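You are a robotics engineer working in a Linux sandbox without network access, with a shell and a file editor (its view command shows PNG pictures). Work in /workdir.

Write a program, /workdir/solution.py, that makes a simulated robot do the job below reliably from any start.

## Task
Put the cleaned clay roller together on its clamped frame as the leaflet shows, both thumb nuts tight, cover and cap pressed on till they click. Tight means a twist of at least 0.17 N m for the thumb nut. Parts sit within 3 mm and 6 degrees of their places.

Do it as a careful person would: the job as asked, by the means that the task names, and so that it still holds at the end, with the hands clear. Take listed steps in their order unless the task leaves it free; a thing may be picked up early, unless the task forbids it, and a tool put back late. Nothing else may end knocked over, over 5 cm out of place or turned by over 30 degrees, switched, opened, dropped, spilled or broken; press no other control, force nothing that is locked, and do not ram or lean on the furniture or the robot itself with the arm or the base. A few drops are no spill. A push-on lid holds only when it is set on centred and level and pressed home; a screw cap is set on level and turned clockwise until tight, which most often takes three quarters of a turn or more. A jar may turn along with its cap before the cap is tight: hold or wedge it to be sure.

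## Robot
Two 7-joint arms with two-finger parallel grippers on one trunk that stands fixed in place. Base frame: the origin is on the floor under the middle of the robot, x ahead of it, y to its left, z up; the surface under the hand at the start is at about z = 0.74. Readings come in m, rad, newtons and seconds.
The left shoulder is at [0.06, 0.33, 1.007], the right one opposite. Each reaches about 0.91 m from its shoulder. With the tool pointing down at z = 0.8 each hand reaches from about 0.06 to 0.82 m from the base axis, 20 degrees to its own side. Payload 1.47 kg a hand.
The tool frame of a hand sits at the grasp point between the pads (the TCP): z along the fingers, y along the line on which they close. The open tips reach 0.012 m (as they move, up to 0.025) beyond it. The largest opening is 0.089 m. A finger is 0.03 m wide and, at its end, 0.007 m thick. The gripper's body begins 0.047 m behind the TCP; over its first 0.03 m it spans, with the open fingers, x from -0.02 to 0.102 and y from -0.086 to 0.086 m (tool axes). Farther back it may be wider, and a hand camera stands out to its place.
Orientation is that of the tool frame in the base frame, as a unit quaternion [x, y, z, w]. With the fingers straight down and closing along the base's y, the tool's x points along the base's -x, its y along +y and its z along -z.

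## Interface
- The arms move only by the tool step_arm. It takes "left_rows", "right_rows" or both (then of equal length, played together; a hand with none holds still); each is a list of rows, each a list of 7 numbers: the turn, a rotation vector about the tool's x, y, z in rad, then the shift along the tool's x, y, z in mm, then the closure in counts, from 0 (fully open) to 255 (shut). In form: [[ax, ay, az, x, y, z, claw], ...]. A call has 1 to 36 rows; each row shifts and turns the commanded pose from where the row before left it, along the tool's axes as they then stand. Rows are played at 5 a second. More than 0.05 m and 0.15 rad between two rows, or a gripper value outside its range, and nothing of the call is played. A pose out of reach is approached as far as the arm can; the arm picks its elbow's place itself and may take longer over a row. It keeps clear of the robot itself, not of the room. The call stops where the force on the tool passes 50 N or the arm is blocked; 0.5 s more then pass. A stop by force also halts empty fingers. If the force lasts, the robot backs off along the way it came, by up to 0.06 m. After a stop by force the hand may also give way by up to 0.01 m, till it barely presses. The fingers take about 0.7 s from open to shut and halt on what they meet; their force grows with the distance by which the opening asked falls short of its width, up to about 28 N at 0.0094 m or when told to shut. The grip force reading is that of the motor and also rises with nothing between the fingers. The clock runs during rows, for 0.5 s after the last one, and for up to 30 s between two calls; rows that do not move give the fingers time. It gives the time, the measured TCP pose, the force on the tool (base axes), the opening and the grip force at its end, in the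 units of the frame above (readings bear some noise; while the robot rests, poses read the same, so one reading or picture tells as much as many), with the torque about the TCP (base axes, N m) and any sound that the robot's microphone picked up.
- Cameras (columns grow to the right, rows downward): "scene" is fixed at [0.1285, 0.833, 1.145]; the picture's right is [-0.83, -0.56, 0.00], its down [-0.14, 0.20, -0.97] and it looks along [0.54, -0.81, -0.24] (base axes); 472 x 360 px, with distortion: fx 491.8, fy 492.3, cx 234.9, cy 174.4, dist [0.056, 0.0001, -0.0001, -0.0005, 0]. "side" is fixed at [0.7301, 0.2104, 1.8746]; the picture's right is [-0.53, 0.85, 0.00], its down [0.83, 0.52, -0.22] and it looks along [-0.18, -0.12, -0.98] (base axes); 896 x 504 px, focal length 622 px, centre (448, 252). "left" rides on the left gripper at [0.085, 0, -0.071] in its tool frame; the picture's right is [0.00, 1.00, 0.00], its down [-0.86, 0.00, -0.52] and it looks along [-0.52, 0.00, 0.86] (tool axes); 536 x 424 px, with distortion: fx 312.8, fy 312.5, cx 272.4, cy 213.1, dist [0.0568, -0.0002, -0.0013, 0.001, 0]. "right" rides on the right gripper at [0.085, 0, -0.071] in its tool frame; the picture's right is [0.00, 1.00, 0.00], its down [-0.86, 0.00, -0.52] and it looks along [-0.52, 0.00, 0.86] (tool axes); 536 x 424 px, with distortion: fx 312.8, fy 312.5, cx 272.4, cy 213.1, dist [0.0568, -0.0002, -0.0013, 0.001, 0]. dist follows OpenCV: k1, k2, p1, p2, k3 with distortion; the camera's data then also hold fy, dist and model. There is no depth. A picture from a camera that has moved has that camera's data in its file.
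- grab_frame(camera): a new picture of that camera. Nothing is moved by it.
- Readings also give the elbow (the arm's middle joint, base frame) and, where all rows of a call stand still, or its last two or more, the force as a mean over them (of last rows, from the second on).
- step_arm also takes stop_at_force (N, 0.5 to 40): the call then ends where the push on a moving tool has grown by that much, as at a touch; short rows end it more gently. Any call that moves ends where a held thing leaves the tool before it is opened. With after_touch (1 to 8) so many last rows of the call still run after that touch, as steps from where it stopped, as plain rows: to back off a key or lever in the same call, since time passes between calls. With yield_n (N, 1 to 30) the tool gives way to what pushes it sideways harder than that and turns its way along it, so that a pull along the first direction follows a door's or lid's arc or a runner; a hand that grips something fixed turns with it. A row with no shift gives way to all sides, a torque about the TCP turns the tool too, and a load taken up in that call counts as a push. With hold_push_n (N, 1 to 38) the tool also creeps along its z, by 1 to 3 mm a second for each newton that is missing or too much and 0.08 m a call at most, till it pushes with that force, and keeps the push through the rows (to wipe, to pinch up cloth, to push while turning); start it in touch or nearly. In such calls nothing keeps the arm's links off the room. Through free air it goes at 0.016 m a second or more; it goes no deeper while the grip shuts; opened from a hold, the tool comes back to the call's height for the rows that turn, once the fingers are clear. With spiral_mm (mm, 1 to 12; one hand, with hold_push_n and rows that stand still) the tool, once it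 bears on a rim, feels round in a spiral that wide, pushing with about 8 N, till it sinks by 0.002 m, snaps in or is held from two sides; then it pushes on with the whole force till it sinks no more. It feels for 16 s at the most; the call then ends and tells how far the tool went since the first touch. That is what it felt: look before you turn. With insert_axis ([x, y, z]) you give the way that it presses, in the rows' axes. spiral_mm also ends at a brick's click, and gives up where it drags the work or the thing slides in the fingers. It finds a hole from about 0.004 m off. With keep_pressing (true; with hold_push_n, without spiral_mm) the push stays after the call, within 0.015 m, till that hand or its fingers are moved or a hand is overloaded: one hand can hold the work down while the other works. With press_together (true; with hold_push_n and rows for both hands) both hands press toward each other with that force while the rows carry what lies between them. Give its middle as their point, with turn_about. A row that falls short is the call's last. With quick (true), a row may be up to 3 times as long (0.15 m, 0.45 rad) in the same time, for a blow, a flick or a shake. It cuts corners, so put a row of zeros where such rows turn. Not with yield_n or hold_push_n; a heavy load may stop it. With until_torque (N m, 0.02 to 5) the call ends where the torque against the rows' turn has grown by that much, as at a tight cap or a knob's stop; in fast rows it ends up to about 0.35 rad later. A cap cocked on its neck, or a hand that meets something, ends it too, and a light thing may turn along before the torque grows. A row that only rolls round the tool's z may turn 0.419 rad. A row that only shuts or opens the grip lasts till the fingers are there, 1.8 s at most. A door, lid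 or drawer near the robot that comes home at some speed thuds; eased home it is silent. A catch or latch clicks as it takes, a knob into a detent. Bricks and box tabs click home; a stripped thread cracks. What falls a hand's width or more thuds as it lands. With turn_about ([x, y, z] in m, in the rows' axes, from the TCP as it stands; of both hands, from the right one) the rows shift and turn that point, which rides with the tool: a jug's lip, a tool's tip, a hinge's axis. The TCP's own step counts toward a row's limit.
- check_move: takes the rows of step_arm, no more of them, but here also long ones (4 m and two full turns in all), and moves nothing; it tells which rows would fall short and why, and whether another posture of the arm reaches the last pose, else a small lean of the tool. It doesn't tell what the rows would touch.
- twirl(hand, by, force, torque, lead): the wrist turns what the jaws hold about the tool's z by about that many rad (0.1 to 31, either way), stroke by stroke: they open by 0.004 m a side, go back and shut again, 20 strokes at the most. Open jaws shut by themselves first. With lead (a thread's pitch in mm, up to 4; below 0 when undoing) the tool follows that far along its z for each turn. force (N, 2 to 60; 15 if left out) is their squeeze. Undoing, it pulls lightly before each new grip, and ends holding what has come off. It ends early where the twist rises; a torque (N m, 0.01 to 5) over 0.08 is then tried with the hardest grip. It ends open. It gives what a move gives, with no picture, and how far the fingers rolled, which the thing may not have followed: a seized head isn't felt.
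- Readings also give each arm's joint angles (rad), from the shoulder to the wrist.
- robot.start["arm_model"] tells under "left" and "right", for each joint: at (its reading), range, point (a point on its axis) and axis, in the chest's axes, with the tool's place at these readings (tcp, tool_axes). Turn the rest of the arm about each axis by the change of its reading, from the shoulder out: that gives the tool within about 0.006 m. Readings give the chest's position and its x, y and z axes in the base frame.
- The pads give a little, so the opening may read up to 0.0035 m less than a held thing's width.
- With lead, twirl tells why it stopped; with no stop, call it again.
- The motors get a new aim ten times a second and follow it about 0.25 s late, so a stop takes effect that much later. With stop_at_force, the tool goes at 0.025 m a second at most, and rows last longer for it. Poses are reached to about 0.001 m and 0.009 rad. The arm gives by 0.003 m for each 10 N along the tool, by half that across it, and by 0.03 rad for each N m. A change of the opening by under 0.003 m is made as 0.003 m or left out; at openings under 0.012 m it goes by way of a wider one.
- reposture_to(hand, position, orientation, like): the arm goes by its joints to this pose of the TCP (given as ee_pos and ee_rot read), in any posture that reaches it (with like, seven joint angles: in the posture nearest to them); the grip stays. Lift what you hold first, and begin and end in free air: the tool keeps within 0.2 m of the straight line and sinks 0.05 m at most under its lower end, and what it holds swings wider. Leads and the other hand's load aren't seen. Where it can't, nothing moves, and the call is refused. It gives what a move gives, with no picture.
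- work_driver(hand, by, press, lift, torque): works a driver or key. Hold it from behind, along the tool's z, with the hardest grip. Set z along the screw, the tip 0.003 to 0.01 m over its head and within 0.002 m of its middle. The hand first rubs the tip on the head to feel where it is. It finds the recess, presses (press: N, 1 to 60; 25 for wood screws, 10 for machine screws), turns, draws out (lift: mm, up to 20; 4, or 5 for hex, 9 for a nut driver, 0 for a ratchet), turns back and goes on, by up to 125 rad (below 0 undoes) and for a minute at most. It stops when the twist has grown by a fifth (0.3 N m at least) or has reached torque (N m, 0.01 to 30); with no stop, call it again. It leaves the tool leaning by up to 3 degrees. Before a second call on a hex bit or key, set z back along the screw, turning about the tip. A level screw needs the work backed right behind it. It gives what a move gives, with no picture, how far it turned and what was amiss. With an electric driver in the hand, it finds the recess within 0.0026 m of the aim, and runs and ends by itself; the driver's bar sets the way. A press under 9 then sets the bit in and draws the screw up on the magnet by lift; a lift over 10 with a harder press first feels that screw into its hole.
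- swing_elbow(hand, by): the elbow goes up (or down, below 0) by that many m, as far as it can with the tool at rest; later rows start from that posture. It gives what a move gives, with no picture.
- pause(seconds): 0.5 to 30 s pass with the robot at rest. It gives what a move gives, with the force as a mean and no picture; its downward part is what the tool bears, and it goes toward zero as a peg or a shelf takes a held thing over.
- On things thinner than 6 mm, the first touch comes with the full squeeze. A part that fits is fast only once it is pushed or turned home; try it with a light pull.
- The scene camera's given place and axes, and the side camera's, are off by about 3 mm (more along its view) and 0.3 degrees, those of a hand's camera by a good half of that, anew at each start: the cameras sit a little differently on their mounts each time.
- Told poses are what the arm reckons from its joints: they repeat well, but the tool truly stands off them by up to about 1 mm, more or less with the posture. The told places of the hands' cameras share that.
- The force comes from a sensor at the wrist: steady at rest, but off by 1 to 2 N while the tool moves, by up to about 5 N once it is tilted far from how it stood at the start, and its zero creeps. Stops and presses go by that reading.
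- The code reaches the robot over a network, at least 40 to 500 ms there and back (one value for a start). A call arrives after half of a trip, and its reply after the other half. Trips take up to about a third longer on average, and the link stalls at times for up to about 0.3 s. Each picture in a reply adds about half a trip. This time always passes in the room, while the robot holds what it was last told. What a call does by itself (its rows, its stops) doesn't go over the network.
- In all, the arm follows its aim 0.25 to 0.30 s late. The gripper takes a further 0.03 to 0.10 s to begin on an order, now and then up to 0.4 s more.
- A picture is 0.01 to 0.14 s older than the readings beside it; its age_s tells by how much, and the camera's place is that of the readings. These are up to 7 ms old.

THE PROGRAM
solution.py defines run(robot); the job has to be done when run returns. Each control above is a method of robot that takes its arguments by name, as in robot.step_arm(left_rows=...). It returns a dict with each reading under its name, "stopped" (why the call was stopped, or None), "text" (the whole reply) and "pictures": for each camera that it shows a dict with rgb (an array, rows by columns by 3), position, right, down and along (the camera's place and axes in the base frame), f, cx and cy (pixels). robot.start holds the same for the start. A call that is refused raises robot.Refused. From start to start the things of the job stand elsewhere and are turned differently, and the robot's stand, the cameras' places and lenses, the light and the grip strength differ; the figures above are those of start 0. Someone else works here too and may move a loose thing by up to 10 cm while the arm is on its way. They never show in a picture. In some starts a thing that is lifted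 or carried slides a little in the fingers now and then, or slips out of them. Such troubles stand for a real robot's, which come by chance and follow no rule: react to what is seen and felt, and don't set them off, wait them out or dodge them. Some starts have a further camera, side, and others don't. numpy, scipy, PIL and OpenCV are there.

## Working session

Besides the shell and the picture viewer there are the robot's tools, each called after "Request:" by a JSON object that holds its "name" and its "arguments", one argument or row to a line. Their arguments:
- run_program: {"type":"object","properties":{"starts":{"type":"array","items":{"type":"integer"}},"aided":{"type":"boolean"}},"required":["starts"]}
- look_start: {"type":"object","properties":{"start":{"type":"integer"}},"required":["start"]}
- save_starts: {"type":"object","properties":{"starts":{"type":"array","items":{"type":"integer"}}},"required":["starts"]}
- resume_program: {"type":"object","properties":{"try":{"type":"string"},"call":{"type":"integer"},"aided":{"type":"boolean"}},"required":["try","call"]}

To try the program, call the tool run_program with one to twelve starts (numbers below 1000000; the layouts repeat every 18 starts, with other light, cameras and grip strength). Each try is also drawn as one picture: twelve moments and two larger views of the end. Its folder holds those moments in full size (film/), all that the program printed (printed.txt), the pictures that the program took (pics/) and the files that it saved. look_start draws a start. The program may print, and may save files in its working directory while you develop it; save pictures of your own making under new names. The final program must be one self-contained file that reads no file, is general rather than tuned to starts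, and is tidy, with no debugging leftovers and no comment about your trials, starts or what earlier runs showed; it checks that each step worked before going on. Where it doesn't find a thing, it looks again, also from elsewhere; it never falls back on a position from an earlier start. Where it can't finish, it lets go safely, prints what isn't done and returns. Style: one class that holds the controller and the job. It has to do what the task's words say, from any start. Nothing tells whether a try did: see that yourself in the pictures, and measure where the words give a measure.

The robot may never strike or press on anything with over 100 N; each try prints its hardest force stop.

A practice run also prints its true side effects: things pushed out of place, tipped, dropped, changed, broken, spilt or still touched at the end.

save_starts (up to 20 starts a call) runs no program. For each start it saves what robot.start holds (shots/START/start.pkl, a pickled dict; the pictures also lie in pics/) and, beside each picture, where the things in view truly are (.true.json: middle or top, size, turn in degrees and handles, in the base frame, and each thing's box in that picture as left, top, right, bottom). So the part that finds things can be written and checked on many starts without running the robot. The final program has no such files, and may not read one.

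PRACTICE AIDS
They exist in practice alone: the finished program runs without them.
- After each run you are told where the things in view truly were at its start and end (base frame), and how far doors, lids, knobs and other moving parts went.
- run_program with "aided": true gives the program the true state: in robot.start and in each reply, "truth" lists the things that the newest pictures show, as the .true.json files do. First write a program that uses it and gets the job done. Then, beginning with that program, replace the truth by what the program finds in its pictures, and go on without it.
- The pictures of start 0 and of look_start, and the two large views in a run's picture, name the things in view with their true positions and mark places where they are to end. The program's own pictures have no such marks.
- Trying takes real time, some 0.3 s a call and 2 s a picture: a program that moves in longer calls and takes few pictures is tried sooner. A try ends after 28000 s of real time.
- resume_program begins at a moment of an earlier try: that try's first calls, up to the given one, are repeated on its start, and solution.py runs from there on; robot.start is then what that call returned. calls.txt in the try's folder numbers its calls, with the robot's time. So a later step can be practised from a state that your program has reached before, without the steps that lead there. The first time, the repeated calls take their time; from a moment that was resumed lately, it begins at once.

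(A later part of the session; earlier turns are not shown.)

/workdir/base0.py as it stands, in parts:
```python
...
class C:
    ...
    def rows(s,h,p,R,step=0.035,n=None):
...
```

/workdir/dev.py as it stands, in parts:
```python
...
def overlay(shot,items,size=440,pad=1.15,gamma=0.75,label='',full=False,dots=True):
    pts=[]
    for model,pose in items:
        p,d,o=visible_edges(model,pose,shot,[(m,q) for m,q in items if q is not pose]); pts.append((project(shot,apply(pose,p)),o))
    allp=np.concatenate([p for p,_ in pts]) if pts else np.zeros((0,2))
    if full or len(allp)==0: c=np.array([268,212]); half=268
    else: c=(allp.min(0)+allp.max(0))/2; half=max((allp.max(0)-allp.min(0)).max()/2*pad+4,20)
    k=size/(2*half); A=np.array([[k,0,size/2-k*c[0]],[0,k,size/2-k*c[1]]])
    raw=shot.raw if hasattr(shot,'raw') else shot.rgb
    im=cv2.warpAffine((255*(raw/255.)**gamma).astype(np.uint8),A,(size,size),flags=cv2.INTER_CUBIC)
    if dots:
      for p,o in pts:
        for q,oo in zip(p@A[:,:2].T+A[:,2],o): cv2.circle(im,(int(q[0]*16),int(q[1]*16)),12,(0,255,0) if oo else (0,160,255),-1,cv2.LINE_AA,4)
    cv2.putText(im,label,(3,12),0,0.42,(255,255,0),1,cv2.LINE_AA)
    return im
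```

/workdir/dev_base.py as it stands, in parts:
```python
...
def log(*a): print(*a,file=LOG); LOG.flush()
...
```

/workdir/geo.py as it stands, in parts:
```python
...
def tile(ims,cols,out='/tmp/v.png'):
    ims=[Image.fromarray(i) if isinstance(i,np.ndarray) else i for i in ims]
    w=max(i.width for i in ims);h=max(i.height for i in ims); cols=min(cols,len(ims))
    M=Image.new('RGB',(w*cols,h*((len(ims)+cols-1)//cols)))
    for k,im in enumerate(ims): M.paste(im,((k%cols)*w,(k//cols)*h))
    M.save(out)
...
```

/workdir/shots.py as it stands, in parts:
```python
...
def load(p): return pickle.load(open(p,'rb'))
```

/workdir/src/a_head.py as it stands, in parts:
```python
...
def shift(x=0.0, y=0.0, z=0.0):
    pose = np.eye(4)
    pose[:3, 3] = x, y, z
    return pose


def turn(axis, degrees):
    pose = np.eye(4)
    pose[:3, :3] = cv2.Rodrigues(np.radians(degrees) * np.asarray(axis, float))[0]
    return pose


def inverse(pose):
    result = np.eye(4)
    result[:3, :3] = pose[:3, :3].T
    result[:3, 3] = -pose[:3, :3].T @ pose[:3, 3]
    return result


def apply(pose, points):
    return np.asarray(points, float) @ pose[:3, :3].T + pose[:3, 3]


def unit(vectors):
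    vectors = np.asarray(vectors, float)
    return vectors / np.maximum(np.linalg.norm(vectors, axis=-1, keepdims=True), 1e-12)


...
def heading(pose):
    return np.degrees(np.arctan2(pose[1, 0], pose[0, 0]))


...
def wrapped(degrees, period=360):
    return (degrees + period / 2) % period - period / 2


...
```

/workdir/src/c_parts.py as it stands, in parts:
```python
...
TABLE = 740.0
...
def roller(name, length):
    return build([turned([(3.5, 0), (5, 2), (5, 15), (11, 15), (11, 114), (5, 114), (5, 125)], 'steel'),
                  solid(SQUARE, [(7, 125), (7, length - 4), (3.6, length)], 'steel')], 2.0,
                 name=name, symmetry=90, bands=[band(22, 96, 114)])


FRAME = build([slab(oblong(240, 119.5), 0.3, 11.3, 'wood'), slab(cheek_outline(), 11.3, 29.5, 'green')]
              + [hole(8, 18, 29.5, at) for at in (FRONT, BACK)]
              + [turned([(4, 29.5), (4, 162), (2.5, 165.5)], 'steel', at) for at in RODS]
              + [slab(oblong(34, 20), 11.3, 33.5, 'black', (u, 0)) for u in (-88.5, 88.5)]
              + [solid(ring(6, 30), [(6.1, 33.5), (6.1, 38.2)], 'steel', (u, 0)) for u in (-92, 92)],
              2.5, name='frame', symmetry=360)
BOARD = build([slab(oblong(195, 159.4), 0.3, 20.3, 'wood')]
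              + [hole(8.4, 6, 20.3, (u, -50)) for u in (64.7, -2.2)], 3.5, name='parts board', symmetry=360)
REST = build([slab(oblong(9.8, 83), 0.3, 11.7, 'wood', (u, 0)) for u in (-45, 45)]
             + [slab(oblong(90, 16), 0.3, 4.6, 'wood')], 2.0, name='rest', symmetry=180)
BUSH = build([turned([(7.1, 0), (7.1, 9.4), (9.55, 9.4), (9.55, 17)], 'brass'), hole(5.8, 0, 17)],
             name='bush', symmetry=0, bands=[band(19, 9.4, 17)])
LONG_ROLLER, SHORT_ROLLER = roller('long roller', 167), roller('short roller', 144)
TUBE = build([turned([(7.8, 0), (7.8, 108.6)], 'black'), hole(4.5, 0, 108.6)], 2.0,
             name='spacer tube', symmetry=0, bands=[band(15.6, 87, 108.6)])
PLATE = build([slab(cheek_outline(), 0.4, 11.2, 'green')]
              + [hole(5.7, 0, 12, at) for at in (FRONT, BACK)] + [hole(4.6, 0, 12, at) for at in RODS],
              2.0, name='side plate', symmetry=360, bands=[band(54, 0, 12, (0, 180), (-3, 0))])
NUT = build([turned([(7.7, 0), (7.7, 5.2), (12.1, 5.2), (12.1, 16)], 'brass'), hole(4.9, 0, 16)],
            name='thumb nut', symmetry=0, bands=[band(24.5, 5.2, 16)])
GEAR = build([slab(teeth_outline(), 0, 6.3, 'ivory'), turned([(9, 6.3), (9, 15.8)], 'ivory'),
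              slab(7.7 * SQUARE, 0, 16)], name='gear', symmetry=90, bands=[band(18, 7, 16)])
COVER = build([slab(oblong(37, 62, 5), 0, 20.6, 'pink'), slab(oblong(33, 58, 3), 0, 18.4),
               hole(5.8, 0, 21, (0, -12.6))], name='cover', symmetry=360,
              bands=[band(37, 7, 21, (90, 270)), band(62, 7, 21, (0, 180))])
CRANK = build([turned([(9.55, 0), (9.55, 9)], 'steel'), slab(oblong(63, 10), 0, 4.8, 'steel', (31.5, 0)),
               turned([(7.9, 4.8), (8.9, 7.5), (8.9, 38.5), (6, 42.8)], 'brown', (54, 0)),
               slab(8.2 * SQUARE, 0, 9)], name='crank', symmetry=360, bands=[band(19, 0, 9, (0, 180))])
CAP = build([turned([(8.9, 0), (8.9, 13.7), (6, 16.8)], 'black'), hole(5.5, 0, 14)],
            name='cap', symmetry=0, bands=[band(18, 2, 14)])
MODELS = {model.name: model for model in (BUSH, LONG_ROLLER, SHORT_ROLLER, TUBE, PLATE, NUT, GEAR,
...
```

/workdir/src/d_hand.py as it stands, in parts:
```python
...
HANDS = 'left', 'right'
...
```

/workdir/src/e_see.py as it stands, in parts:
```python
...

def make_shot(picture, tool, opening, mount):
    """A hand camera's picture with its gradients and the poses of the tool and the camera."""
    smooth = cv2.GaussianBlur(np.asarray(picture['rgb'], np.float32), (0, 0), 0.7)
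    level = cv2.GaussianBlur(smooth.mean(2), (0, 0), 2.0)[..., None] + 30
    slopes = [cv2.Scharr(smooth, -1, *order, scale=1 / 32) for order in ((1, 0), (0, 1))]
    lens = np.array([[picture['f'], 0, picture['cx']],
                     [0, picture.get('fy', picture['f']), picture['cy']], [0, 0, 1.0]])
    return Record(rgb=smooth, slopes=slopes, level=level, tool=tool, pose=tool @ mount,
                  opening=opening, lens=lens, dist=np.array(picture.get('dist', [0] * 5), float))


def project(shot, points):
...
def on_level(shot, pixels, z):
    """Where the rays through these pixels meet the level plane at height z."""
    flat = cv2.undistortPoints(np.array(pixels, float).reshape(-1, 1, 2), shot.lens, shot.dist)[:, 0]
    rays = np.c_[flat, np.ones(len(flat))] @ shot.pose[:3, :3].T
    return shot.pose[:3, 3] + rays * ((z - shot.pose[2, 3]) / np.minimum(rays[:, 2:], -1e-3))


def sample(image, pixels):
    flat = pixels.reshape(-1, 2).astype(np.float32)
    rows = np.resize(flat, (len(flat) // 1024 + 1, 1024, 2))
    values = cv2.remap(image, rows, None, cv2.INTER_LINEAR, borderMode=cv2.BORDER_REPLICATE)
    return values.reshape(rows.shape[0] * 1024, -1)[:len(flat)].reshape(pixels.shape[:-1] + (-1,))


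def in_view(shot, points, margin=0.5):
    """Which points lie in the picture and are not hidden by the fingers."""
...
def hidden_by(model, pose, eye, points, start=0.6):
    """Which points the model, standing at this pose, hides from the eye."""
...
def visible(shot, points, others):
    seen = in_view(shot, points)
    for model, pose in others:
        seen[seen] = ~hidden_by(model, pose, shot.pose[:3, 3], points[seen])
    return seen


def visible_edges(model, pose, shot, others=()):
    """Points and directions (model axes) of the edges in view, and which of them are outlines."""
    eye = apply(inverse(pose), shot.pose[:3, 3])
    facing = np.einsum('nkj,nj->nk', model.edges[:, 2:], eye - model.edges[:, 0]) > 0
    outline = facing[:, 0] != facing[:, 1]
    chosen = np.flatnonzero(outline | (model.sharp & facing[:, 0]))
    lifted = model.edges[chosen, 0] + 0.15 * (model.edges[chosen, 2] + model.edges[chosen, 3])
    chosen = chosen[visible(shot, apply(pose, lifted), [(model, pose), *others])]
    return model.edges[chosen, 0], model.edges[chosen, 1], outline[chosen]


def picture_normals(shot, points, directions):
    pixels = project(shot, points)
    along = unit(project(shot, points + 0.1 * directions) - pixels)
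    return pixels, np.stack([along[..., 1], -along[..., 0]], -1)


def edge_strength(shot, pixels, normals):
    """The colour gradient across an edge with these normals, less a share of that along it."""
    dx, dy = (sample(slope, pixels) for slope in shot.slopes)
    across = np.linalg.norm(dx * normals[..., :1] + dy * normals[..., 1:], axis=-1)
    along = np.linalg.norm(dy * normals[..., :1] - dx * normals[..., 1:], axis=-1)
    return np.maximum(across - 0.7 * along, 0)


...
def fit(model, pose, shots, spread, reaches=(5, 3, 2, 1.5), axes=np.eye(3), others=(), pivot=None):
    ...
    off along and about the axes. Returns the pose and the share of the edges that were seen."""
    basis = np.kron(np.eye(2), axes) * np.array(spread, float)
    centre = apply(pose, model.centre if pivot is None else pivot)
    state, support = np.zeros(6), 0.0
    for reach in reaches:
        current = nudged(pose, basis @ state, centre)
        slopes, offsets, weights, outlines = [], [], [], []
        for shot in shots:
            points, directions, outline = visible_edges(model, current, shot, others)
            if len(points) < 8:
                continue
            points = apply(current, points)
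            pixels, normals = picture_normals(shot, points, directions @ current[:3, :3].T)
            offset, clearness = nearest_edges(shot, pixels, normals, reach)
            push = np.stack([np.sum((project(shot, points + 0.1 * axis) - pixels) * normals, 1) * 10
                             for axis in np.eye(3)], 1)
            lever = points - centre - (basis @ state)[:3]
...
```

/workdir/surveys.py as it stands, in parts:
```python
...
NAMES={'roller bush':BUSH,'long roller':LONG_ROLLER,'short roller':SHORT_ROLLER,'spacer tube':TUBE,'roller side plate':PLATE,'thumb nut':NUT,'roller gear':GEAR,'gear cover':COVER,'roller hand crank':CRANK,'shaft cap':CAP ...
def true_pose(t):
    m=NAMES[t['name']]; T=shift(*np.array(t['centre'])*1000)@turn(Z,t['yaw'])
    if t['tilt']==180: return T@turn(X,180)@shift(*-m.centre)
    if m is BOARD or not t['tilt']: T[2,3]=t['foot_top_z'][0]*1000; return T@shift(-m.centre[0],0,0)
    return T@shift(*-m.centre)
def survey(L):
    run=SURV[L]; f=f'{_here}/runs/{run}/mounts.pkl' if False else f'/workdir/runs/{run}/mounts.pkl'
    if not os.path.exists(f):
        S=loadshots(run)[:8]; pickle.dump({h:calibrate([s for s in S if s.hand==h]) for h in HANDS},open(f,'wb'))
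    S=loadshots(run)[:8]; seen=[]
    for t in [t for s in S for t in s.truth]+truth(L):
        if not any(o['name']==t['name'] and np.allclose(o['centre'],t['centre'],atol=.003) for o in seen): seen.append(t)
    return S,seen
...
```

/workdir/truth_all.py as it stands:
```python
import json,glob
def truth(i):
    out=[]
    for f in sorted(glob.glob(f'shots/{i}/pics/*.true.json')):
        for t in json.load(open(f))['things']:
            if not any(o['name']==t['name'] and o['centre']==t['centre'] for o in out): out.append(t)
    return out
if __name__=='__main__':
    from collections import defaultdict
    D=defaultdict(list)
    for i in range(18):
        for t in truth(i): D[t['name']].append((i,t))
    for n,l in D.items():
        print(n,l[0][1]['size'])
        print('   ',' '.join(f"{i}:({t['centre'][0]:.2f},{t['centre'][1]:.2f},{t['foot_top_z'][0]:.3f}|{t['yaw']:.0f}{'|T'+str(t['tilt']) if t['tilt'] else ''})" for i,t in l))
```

View /tmp/v.png

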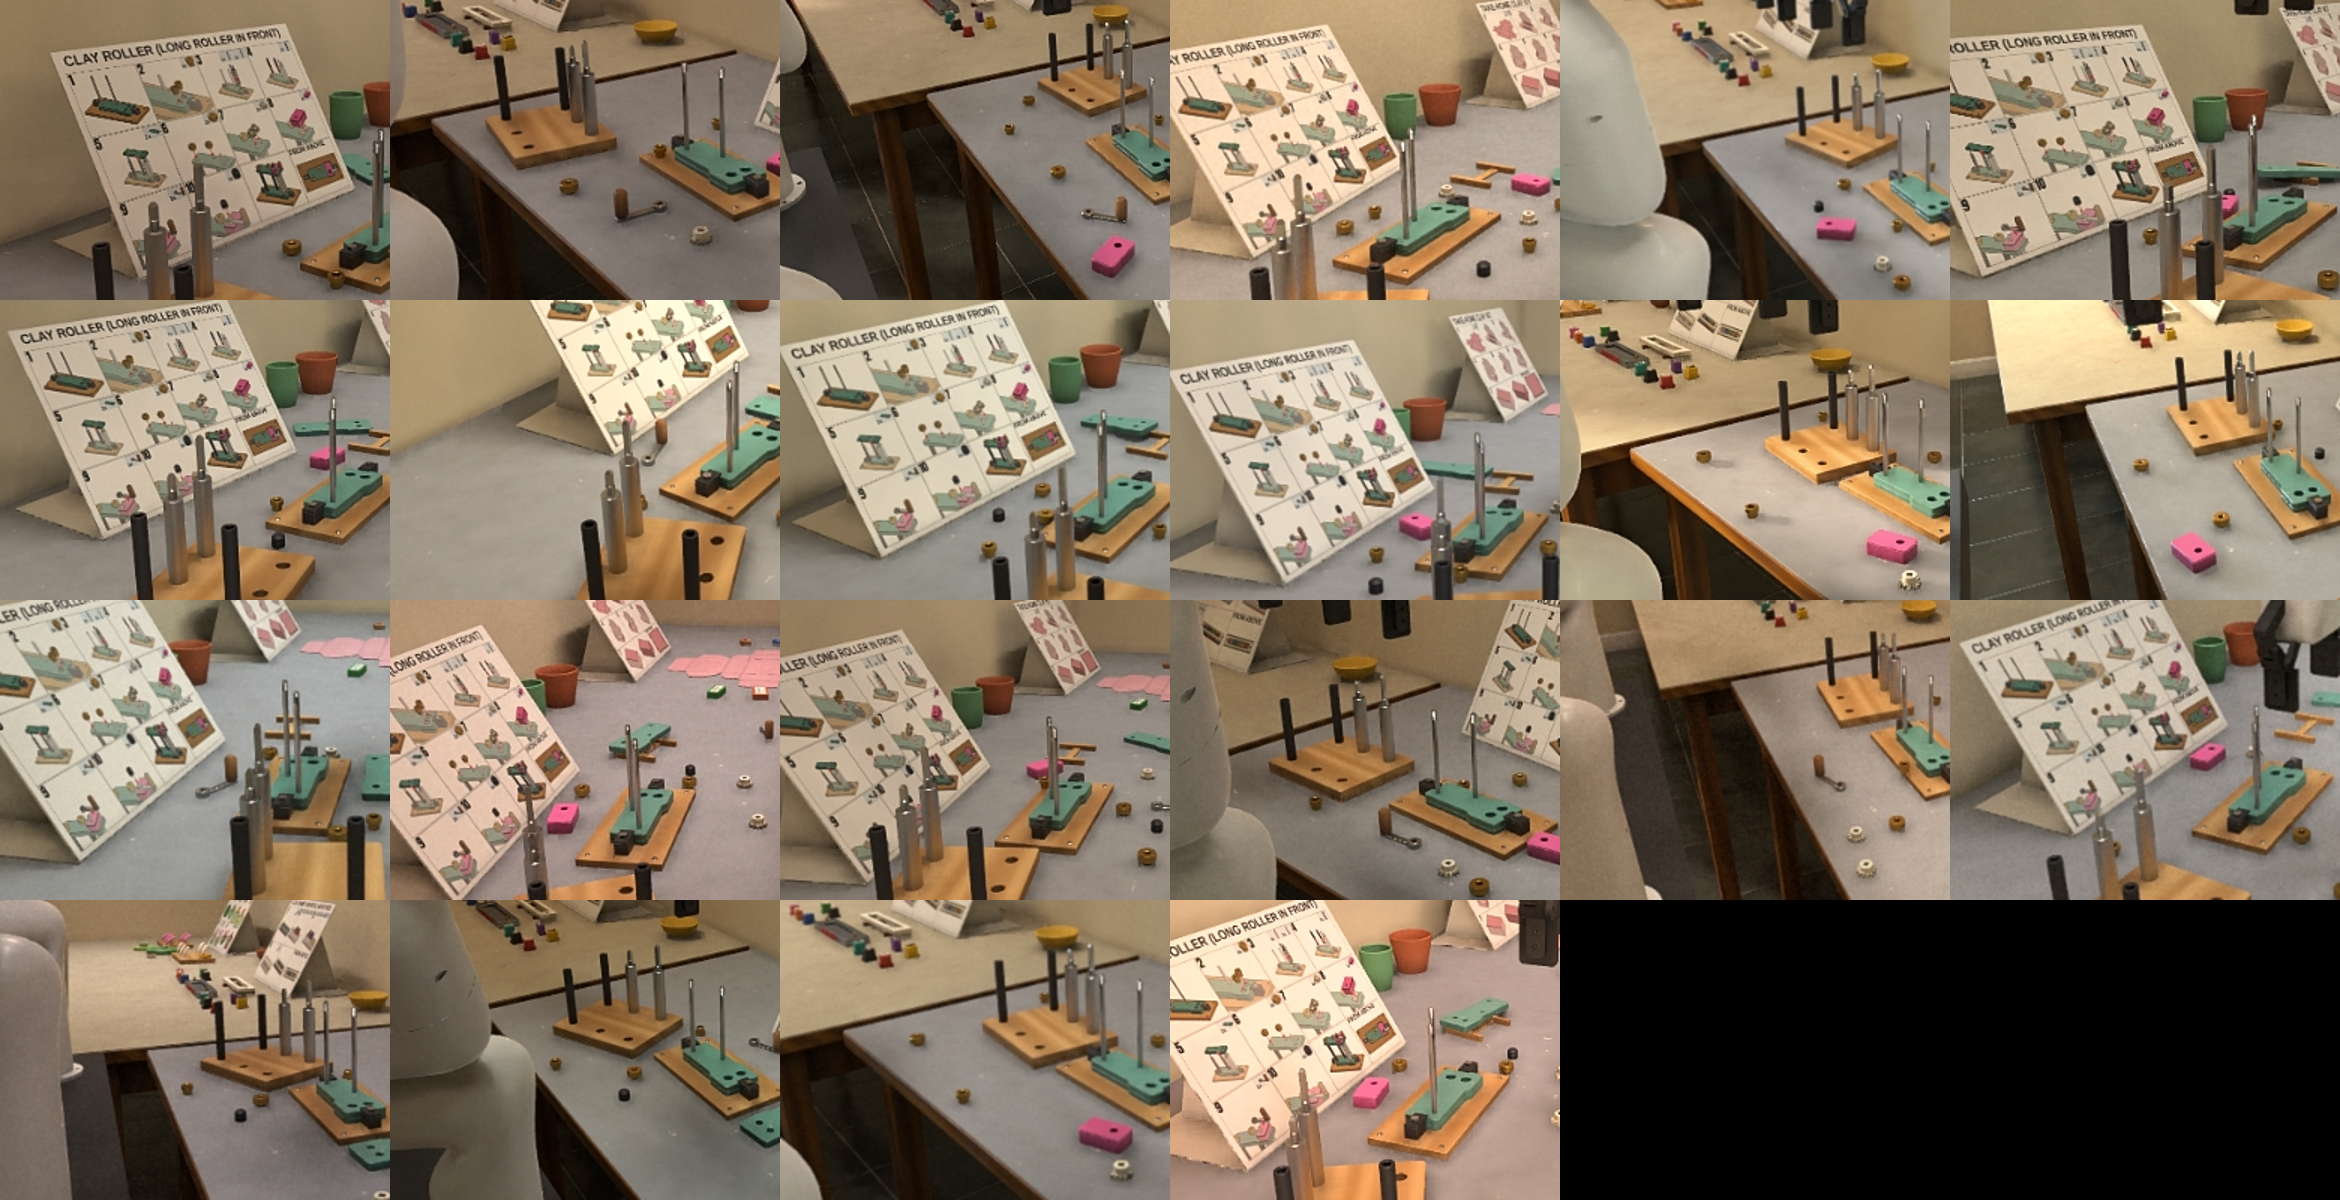

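```bash
cd /workdir && python3 - <<'E'
import re
s=open('src/e_see.py').read()
s=s.replace('''def make_shot(picture, tool, opening, mount):
    """A hand camera's picture with its gradients and the poses of the tool and the camera."""
    smooth = cv2.GaussianBlur(np.asarray(picture['rgb'], np.float32), (0, 0), 0.7)
    level = cv2.GaussianBlur(smooth.mean(2), (0, 0), 2.0)[..., None] + 30
    slopes = [cv2.Scharr(smooth, -1, *order, scale=1 / 32) for order in ((1, 0), (0, 1))]
    lens = np.array([[picture['f'], 0, picture['cx']],
                     [0, picture.get('fy', picture['f']), picture['cy']], [0, 0, 1.0]])
    return Record(rgb=smooth, slopes=slopes, level=level, tool=tool, pose=tool @ mount,
                  opening=opening, lens=lens, dist=np.array(picture.get('dist', [0] * 5), float))
''','''def gradients(rgb, blur):
    """The picture smoothed, its colour gradients, and the brightness to measure them against."""
    smooth = cv2.GaussianBlur(np.asarray(rgb, np.float32), (0, 0), blur)
    return Record(rgb=smooth, level=cv2.GaussianBlur(smooth.mean(2), (0, 0), 2.0)[..., None] + 30,
                  slopes=[cv2.Scharr(smooth, -1, *order, scale=1 / 32) for order in ((1, 0), (0, 1))])


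def make_shot(picture, tool, opening, mount):
    """A hand camera's picture with its gradients and the poses of the tool and the camera."""
    lens = np.array([[picture['f'], 0, picture['cx']],
                     [0, picture.get('fy', picture['f']), picture['cy']], [0, 0, 1.0]])
    return Record(**vars(gradients(picture['rgb'], 0.7)), tool=tool, pose=tool @ mount, opening=opening,
                  lens=lens, dist=np.array(picture.get('dist', [0] * 5), float), grey=None)
''')
s=s.replace('''def visible_edges(model, pose, shot, others=()):
    """Points and directions (model axes) of the edges in view, and which of them are outlines."""
    eye = apply(inverse(pose), shot.pose[:3, 3])
    facing = np.einsum('nkj,nj->nk', model.edges[:, 2:], eye - model.edges[:, 0]) > 0
    outline = facing[:, 0] != facing[:, 1]
    chosen = np.flatnonzero(outline | (model.sharp & facing[:, 0]))
    lifted = model.edges[chosen, 0] + 0.15 * (model.edges[chosen, 2] + model.edges[chosen, 3])
    chosen = chosen[visible(shot, apply(pose, lifted), [(model, pose), *others])]
    return model.edges[chosen, 0], model.edges[chosen, 1], outline[chosen]
''','''def facing_edges(model, eye):
    """Points and directions of the edges that the eye sees (model axes), and which are outlines."""
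    facing = np.einsum('nkj,nj->nk', model.edges[:, 2:], eye - model.edges[:, 0]) > 0
    outline = facing[:, 0] != facing[:, 1]
    chosen = np.flatnonzero(outline | (model.sharp & facing[:, 0]))
    lifted = model.edges[chosen, 0] + 0.15 * (model.edges[chosen, 2] + model.edges[chosen, 3])
    chosen = chosen[~hidden_by(model, np.eye(4), eye, lifted)]
    return model.edges[chosen, 0], model.edges[chosen, 1], outline[chosen]


def facing_skin(model, eye, count=200):
    """Some of the surface points that the eye sees (model axes), and their colours."""
    chosen = np.flatnonzero(np.sum(model.normals * unit(eye - model.skin), 1) > 0.4)
    chosen = np.random.default_rng(0).permutation(chosen)[:count]
    chosen = chosen[~hidden_by(model, np.eye(4), eye, model.skin[chosen] + 2.5 * model.normals[chosen])]
    return model.skin[chosen], model.colours[chosen]


def in_sight(facing, model, pose, shot, others=()):
    """Those of the model's facing edges or skin that show in the picture."""
    found = facing(model, apply(inverse(pose), shot.pose[:3, 3]))
    seen = visible(shot, apply(pose, found[0]), others)
    return [values[seen] for values in found]
''')
s=s.replace("visible_edges(model, current, shot, others)","in_sight(facing_edges, model, current, shot, others)")
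open('src/e_see.py','w').write(s)
s=open('dev.py').read()
s=s.replace("visible_edges(model,pose,shot,","in_sight(facing_edges,model,pose,shot,")
open('dev.py','w').write(s)
s=open('src/c_parts.py').read()
s=s.replace("name=name, symmetry=90, bands","name=name, symmetry=90, colour='steel', tilts=[90], bands")
s=s.replace("name='frame', symmetry=360","name='frame', symmetry=360, colour='green'")
s=s.replace("name='parts board', symmetry=360","name='parts board', symmetry=360, colour='wood'")
s=s.replace("name='rest', symmetry=180","name='rest', symmetry=180, colour='wood'")
s=s.replace("name='bush', symmetry=0,","name='bush', symmetry=0, colour='brass', tilts=[0, 180, 83],")
s=s.replace("name='spacer tube', symmetry=0,","name='spacer tube', symmetry=0, colour='black', tilts=[0, 90],")
s=s.replace("name='side plate', symmetry=360,","name='side plate', symmetry=360, colour='green', tilts=[0, 180],")
s=s.replace("name='thumb nut', symmetry=0,","name='thumb nut', symmetry=0, colour='brass', tilts=[0, 180, 90],")
s=s.replace("name='gear', symmetry=90,","name='gear', symmetry=90, colour='ivory', tilts=[0, 180, 119],")
s=s.replace("name='cover', symmetry=360,","name='cover', symmetry=360, colour='pink', tilts=[0, 180],")
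s=s.replace("name='crank', symmetry=360,","name='crank', symmetry=360, colour='brown', tilts=[0, 90, -90],")
s=s.replace("name='cap', symmetry=0,","name='cap', symmetry=0, colour='black', tilts=[0, 180, 90],")
open('src/c_parts.py','w').write(s)
E
cat > src/f_find.py <<'E'


# ---------------------------------------------------------------- finding things

# Shades of each material: log(red / green), log(green / blue) and log(brightness), less the table's.
SHADES = {'table': [(0, 0, 0.05), (0, 0.02, -0.3)],
          'wood': [(0.22, 0.35, -0.05), (0.14, 0.17, 0.1), (0.25, 0.4, -0.5)],
          'brass': [(0, 0.25, 0.5), (0.1, 0.48, 0.25), (0.2, 0.62, -0.1), (0.25, 0.75, -0.5), (0.3, 1, -1.1)],
          'ivory': [(0, 0.08, 0.45), (0.03, 0.15, 0.15), (0.05, 0.2, -0.3)],
          'brown': [(0.27, 0.3, -0.25), (0.3, 0.35, -0.75)],
          'pink': [(0.67, -0.35, 0.1), (0.5, -0.27, 0.2), (0.58, -0.33, -0.5)],
          'green': [(-0.31, 0.08, -0.1), (-0.3, 0.1, -0.6), (-0.17, 0.04, 0.25)],
          'black': [(0, 0, -0.8), (0, 0, -1.3), (0, 0, -1.8)],
          'steel': [(0, 0, 0.5), (0, 0, -0.1), (0, 0, -0.6), (0.2, 0.35, -0.4)]}
SHADE_SPREAD = np.array([0.09, 0.14, 0.3], np.float32)


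def shades_of(rgb):
    red, green, blue = np.moveaxis(np.log(rgb + 6), -1, 0)
    return np.stack([red - green, green - blue, (red + green + blue) / 3], -1)


def commonest_shade(shades, guess):
    """The centre of the cluster of shades that lies nearest to the guess."""
    for width in (0.1, 0.07, 0.05, 0.04, 0.04):
        weights = np.exp(-np.sum(((shades - guess) / (width, width, 0.5)) ** 2, 1))
        guess = (weights @ shades + 20 * guess) / (weights.sum() + 20)
    return guess


def likeness(shot, pixels, material):
    """How much (0 to 1) the picture looks like that material at these pixels."""
    shades = (shades_of(sample(shot.rgb, pixels)) - shot.grey)[..., None, :]
    return np.exp(-0.5 * np.min(np.sum(((shades - SHADES[material]) / SHADE_SPREAD) ** 2, -1), -1))


def pixel_grid(shot, spacing):
    height, width = shot.rgb.shape[:2]
    return np.mgrid[4:width - 4:spacing, 4:height - 4:spacing].reshape(2, -1).T


def colour_match(model, pose, shots, others=()):
    """The share of the model's surface in view that has its colour in the pictures."""
    matches = [[]]
    for shot in shots:
        points, colours = in_sight(facing_skin, model, pose, shot, others)
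        pixels = project(shot, apply(pose, points))
        matches += [likeness(shot, pixels[colours == colour], colour) for colour in set(colours)]
    matches = np.concatenate(matches)
    return matches.sum() / (len(matches) + 10)


def resting(model, tilt):
    """The model's pose when it is tipped by that much and lies on the table, its centre over the origin."""
    pose = turn(X, tilt) @ shift(*-model.centre)
    return shift(z=TABLE - (apply(pose, model.cloud)[:, 2].min() if tilt else -model.centre[2])) @ pose


def sweep(model, tilt, shot, count=4):
    """Tries the model at every heading on all that has its colour; gives the best (score, pose) pairs."""
    stance = resting(model, tilt)
    eye = apply(inverse(stance), (0, 0, TABLE + 370))
    edges, directions, _ = facing_edges(model, eye)
    skin, colours = facing_skin(model, eye, 600)
    inland = np.linalg.norm(skin[:, None] - edges, axis=2).min(1) * (colours == model.colour)
    anchor = apply(stance, skin[np.argmax(inland)])
    stance = shift(*-anchor) @ stance
    grain = max(model.radius * shot.lens[0, 0] / (shot.pose[2, 3] - TABLE) / 13, 1)
    coarse = gradients(shot.rgb, grain)
    pixels = pixel_grid(shot, 1.3 * grain)
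    pixels = pixels[likeness(shot, pixels, model.colour) > np.maximum(likeness(shot, pixels, 'table'), 0.25)]
    spots = on_level(shot, pixels, anchor[2]) if len(pixels) else np.zeros((0, 3))
    spots = spots[in_view(shot, spots, 2)]
    period = model.symmetry if tilt % 180 == 0 else 360
    spins = np.array([turn(Z, yaw) @ stance for yaw in np.arange(0, period or 1, 7.5)])
    spot, spin = np.indices((len(spots), len(spins))).reshape(2, -1)
    scores, random = np.zeros(len(spot)), np.random.default_rng(0)

    def placed(points):
        return np.array([apply(pose, points) for pose in spins])[spin] + spots[spot, None]

    for samples, kept in ((6, 12000), (14, 2000), (40, 300), (100, 300)):
        picked = random.integers(len(edges), size=samples)
        points = placed(edges[picked])
        pixels, normals = picture_normals(shot, points, placed(edges[picked] + directions[picked]) - points)
        contrast = grain * edge_strength(coarse, pixels, normals) / sample(coarse.level, pixels)[..., 0]
        scores += np.sum(contrast / (contrast + 0.03), 1)
        picked = random.integers(len(skin), size=samples // 2)
        for colour in set(colours[picked]):
            scores += likeness(shot, project(shot, placed(skin[picked][colours[picked] == colour])), colour).sum(1)
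        best = np.argsort(-scores)[:kept]
        scores, spot, spin = scores[best], spot[best], spin[best]
    return distinct(model, [(score / 240, shift(*spots[i]) @ spins[k]) for score, i, k in zip(scores, spot, spin)],
                    count)


def distinct(model, scored, count):
    """The best of these (score, pose) pairs that differ from one another."""
    chosen = []
    for score, pose in sorted(scored, key=lambda pair: -pair[0]):
        marks = apply(pose, [model.centre, model.centre + model.radius * Z,
                             model.centre + model.radius * X * (model.symmetry == 360)])
        if all(np.linalg.norm(marks - other, axis=1).max() > 0.35 * model.radius for *_, other in chosen):
            chosen.append((score, pose, marks))
            if len(chosen) == count:
                break
    return [(score, pose) for score, pose, _ in chosen]
E
cat > t_sweep.py <<'E'
from surveys import *
import time,sys
F=json.load(open('frames.json'))
def balance(S):
    for h in HANDS:
        own=[s for s in S if s.hand==h]; pool=[]
        for s in own:
            px=pixel_grid(s,6); p=on_level(s,px,TABLE); ok=(p[:,0]>270)&(p[:,0]<700)&(np.abs(p[:,1])<300)&in_view(s,p); pool.append(shades_of(sample(s.rgb,px[ok])))
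        pool=np.concatenate(pool); g=commonest_shade(pool,np.median(pool,0))
        for s in own: s.grey=commonest_shade(shades_of(sample(s.rgb,pixel_grid(s,6))),g)
if __name__=='__main__':
  for L in map(int,sys.argv[1:]):
    S,T=survey(L); balance(S)
    items=[(NAMES[t['name']],true_pose(t)) for t in T if t['name'] in NAMES]
    fr=np.array(F[str(L)]); items.append((FRAME,shift(fr[0,3],fr[1,3],740)@turn(Z,-90)))
    out=[]
    for m in (FRAME,BOARD,REST,PLATE,COVER,CRANK,GEAR,NUT,BUSH,CAP):
        t0=time.time(); c=distinct(m,[x for s in S for x in sweep(m,0,s)],30); r=[]
        for mm,P in items:
            if mm is m:
                k=[i for i,(sc,Q) in enumerate(c) if np.linalg.norm((apply(Q,m.centre)-apply(P,m.centre))[:2])<max(8,.2*m.radius) and (m.symmetry<180 or abs(wrapped(heading(P)-heading(Q),m.symmetry))<12)]
                r.append(f'{k[0]}({c[k[0]][0]:.2f})' if k else 'MISS')
        out.append(f"{m.name.split()[-1]}:{','.join(r)}"+(f"[{time.time()-t0:.1f}s]" if len(sys.argv)<3 else ''))
    print(L,*out,flush=True)
E
python3 t_sweep.py 16
```

```text
Traceback (most recent call last):
  File "/workdir/t_sweep.py", line 18, in <module>
    t0=time.time(); c=distinct(m,[x for s in S for x in sweep(m,0,s)],30); r=[]
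                                                        ~~~~~^^^^^^^
  File "<string>", line 721, in sweep
  File "<string>", line 543, in edge_strength
  File "<string>", line 543, in <genexpr>
  File "<string>", line 476, in sample
ValueError: cannot reshape array of size 0 into shape (0,6,newaxis)
```

```bash
cd /workdir && python3 - <<'E'
s=open('src/e_see.py').read()
s=s.replace("""    return values.reshape(rows.shape[0] * 1024, -1)[:len(flat)].reshape(pixels.shape[:-1] + (-1,))""",
"""    return values.reshape(-1, image.shape[2])[:len(flat)].reshape(pixels.shape[:-1] + image.shape[2:])""")
open('src/e_see.py','w').write(s)
E
python3 t_sweep.py 16
```

```text
16 frame:0(0.57)[0.6s] board:0(0.74)[1.1s] rest:MISS[1.3s] plate:2(0.63)[0.6s] cover:0(0.71)[0.4s] crank:0(0.68)[1.9s] gear:0(0.65),1(0.63)[2.3s] nut:0(0.76),1(0.75)[0.7s] bush:0(0.77),5(0.69)[0.9s] cap:MISS[1.3s]
```

```bash
cd /workdir && cat > /tmp/d.py <<'E'
import sys; sys.path.insert(0,'/workdir')
from t_sweep import *
S,T=survey(16); balance(S)
print([t for t in T if t['name'] in('shaft cap','cheek rest')])
for k,s in enumerate(S):
    print(k,s.grey.round(2),[(round(sc,2),apply(P,CAP.centre)[:2].round().tolist()) for sc,P in sweep(CAP,0,s)])
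E
python3 /tmp/d.py; python3 t_sweep.py 0 1 2 3 4 5 6 7 8 > /tmp/a.txt & python3 t_sweep.py 9 10 11 12 13 14 15 17; wait; cat /tmp/a.txt
```

```text
[{'name': 'shaft cap', 'centre': [0.5, -0.587, 0.748], 'size': [0.018, 0.018, 0.017], 'yaw': -84.0, 'tilt': 0, 'foot_top_z': [0.74, 0.757]}, {'name': 'cheek rest', 'centre': [0.704, -0.421, 0.746], 'size': [0.1, 0.08, 0.012], 'yaw': -83.0, 'tilt': 0, 'foot_top_z': [0.74, 0.752]}]
0 [0.07 0.08 4.84] [(np.float64(0.62), [345.0, 322.0]), (np.float64(0.6), [318.0, 259.0]), (np.float64(0.59), [320.0, 248.0]), (np.float64(0.58), [331.0, 261.0])]
1 [0.08 0.09 4.82] [(np.float64(0.58), [515.0, 371.0]), (np.float64(0.56), [531.0, 372.0]), (np.float64(0.55), [646.0, 369.0]), (np.float64(0.53), [587.0, 360.0])]
2 [0.07 0.08 4.92] [(np.float64(0.59), [637.0, 202.0]), (np.float64(0.57), [631.0, 202.0]), (np.float64(0.57), [717.0, 32.0]), (np.float64(0.57), [638.0, 196.0])]
3 [0.07 0.08 4.85] [(np.float64(0.61), [249.0, 28.0]), (np.float64(0.61), [321.0, 74.0]), (np.float64(0.6), [260.0, 17.0]), (np.float64(0.59), [218.0, 113.0])]
4 [0.05 0.05 5.04] [(np.float64(0.62), [250.0, -34.0]), (np.float64(0.61), [220.0, -119.0]), (np.float64(0.61), [321.0, -84.0]), (np.float64(0.59), [331.0, -106.0])]
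5 [0.05 0.05 4.98] [(np.float64(0.77), [890.0, -148.0]), (np.float64(0.68), [841.0, -103.0]), (np.float64(0.68), [884.0, -148.0]), (np.float64(0.55), [846.0, -190.0])]
6 [0.04 0.04 4.94] [(np.float64(0.76), [509.0, -579.0]), (np.float64(0.57), [503.0, -580.0]), (np.float64(0.54), [352.0, -313.0]), (np.float64(0.52), [830.0, -223.0])]
7 [0.04 0.04 4.99] [(np.float64(0.64), [219.0, -263.0]), (np.float64(0.63), [498.0, -579.0]), (np.float64(0.6), [320.0, -263.0]), (np.float64(0.6), [220.0, -269.0])]
9 frame:0(0.60) board:0(0.77) rest:0(0.78) plate:3(0.68) cover:0(0.85) crank:1(0.65) gear:0(0.66),1(0.64) nut:1(0.82),0(0.82) bush:0(0.85),1(0.79) cap:1(0.75)
10 frame:0(0.61) board:0(0.70) rest:19(0.46) plate:3(0.68) cover:0(0.86) crank:0(0.70) gear:0(0.64),1(0.64) nut:0(0.78),1(0.72) bush:0(0.80),5(0.60) cap:0(0.75)
11 frame:0(0.61) board:0(0.71) rest:MISS plate:3(0.66) cover:0(0.84) crank:0(0.66) gear:0(0.64),1(0.63) nut:0(0.85),1(0.79) bush:2(0.71),3(0.71) cap:0(0.73)
12 frame:0(0.60) board:1(0.66) rest:0(0.76) plate:2(0.71) cover:0(0.87) crank:0(0.65) gear:0(0.64),1(0.63) nut:0(0.87),1(0.82) bush:1(0.80),2(0.79) cap:0(0.71)
13 frame:0(0.61) board:0(0.72) rest:MISS plate:1(0.72) cover:0(0.81) crank:0(0.74) gear:0(0.65),1(0.64) nut:1(0.72),0(0.77) bush:0(0.82),1(0.82) cap:0(0.76)
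14 frame:0(0.61) board:0(0.72) rest:0(0.74) plate:1(0.71) cover:0(0.88) crank:MISS gear:0(0.64),1(0.64) nut:0(0.77),1(0.76) bush:0(0.78),1(0.75) cap:2(0.72)
15 frame:0(0.61) board:0(0.69) rest:0(0.77) plate:1(0.72) cover:0(0.84) crank:0(0.69) gear:1(0.64),0(0.66) nut:0(0.85),1(0.76) bush:0(0.82),1(0.79) cap:0(0.80)
17 frame:0(0.58) board:0(0.72) rest:0(0.77) plate:2(0.67) cover:0(0.83) crank:0(0.68) gear:1(0.64),0(0.67) nut:0(0.82),1(0.77) bush:0(0.80),2(0.72) cap:0(0.78)
0 frame:0(0.61) board:0(0.73) rest:0(0.76) plate:2(0.66) cover:0(0.82) crank:1(0.63) gear:0(0.65),1(0.65) nut:1(0.76),0(0.81) bush:2(0.72),0(0.78) cap:0(0.75)
1 frame:1(0.58) board:0(0.72) rest:0(0.69) plate:2(0.68) cover:0(0.85) crank:MISS gear:1(0.64),0(0.65) nut:0(0.82),1(0.76) bush:0(0.80),4(0.73) cap:0(0.75)
2 frame:0(0.59) board:0(0.72) rest:0(0.76) plate:2(0.69) cover:0(0.85) crank:0(0.72) gear:1(0.62),0(0.67) nut:0(0.80),1(0.80) bush:3(0.70),0(0.80) cap:0(0.78)
3 frame:0(0.61) board:0(0.72) rest:0(0.74) plate:1(0.72) cover:0(0.83) crank:MISS gear:0(0.66),1(0.64) nut:0(0.74),1(0.74) bush:2(0.72),0(0.77) cap:0(0.79)
4 frame:0(0.64) board:0(0.75) rest:10(0.55) plate:1(0.76) cover:0(0.86) crank:0(0.66) gear:0(0.62),2(0.61) nut:0(0.77),1(0.76) bush:2(0.74),0(0.76) cap:0(0.75)
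5 frame:0(0.62) board:1(0.66) rest:MISS plate:2(0.70) cover:0(0.85) crank:0(0.69) gear:7(0.58),1(0.60) nut:1(0.75),0(0.76) bush:0(0.74),2(0.71) cap:1(0.76)
6 frame:0(0.61) board:0(0.67) rest:0(0.78) plate:2(0.66) cover:0(0.88) crank:1(0.67) gear:1(0.64),0(0.65) nut:1(0.76),0(0.83) bush:2(0.72),3(0.70) cap:0(0.79)
7 frame:0(0.65) board:0(0.67) rest:0(0.73) plate:1(0.70) cover:0(0.85) crank:0(0.69) gear:1(0.64),0(0.64) nut:0(0.78),1(0.78) bush:9(0.49),1(0.73) cap:1(0.76)
8 frame:1(0.59) board:0(0.75) rest:0(0.77) plate:1(0.74) cover:0(0.86) crank:1(0.64) gear:1(0.62),0(0.63) nut:0(0.85),1(0.74) bush:2(0.73),1(0.76) cap:0(0.77)
```

```bash
cd /workdir && cat > /tmp/d.py <<'E'
import sys; sys.path.insert(0,'/workdir')
from t_sweep import *
ims=[]
for L,m in((1,CRANK),(3,CRANK),(14,CRANK),(11,REST),(13,REST),(5,REST),(5,GEAR),(10,REST)):
    S,T=survey(L); balance(S)
    P=[true_pose(t) for t in T if NAMES.get(t['name']) is m][0]
    c=distinct(m,[x for s in S for x in sweep(m,0,s)],30)
    print(L,P[:3,3].round(),round(heading(P)),[(round(float(sc),2),Q[:2,3].round().tolist(),round(heading(Q))) for sc,Q in c[:4]])
    for s in sorted(S,key=lambda s:-len(in_sight(facing_edges,m,P,s)[0])+np.linalg.norm(s.pose[:2,3]-P[:2,3])*.1)[:2]: ims.append(overlay(s,[(m,P)],300,pad=1.6,dots=False,label=str(L)))
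tile(ims,6)
E
python3 /tmp/d.py
```

```text
1 [479.  65. 740.] 175 [(0.7, [486.0, 54.0], 172), (0.63, [592.0, 145.0], 105), (0.62, [648.0, -28.0], 180), (0.62, [348.0, 338.0], -45)]
3 [ 483. -250.  740.] -165 [(0.69, [394.0, -302.0], 45), (0.68, [493.0, -257.0], -165), (0.63, [397.0, -232.0], -53), (0.63, [490.0, 361.0], -120)]
14 [498.  39. 740.] -167 [(0.71, [507.0, 31.0], -165), (0.68, [502.0, 27.0], 180), (0.64, [631.0, 395.0], -75), (0.63, [587.0, -30.0], 0)]
11 [ 710. -135.  740.] -90 [(0.6, [583.0, 366.0], 0), (0.58, [673.0, 462.0], 112), (0.58, [645.0, 344.0], 0), (0.58, [654.0, 68.0], 15)]
13 [ 668. -162.  740.] -104 [(0.61, [526.0, 469.0], 38), (0.61, [574.0, 481.0], 23), (0.59, [605.0, 443.0], 23), (0.59, [551.0, 506.0], 0)]
5 [ 610. -285.  740.] -90 [(0.64, [480.0, 287.0], 7), (0.64, [481.0, 244.0], 7), (0.63, [422.0, 286.0], 165), (0.62, [456.0, 322.0], 75)]
5 [ 349. -318.  740.] -117 [(0.61, [396.0, 117.0], 23), (0.6, [366.0, -173.0], 68), (0.6, [848.0, 212.0], 60), (0.6, [883.0, -69.0], 75)]
10 [ 715. -270.  740.] -96 [(0.59, [690.0, 230.0], 75), (0.59, [617.0, 315.0], 165), (0.58, [635.0, 237.0], 82), (0.58, [713.0, 311.0], 98)]
```

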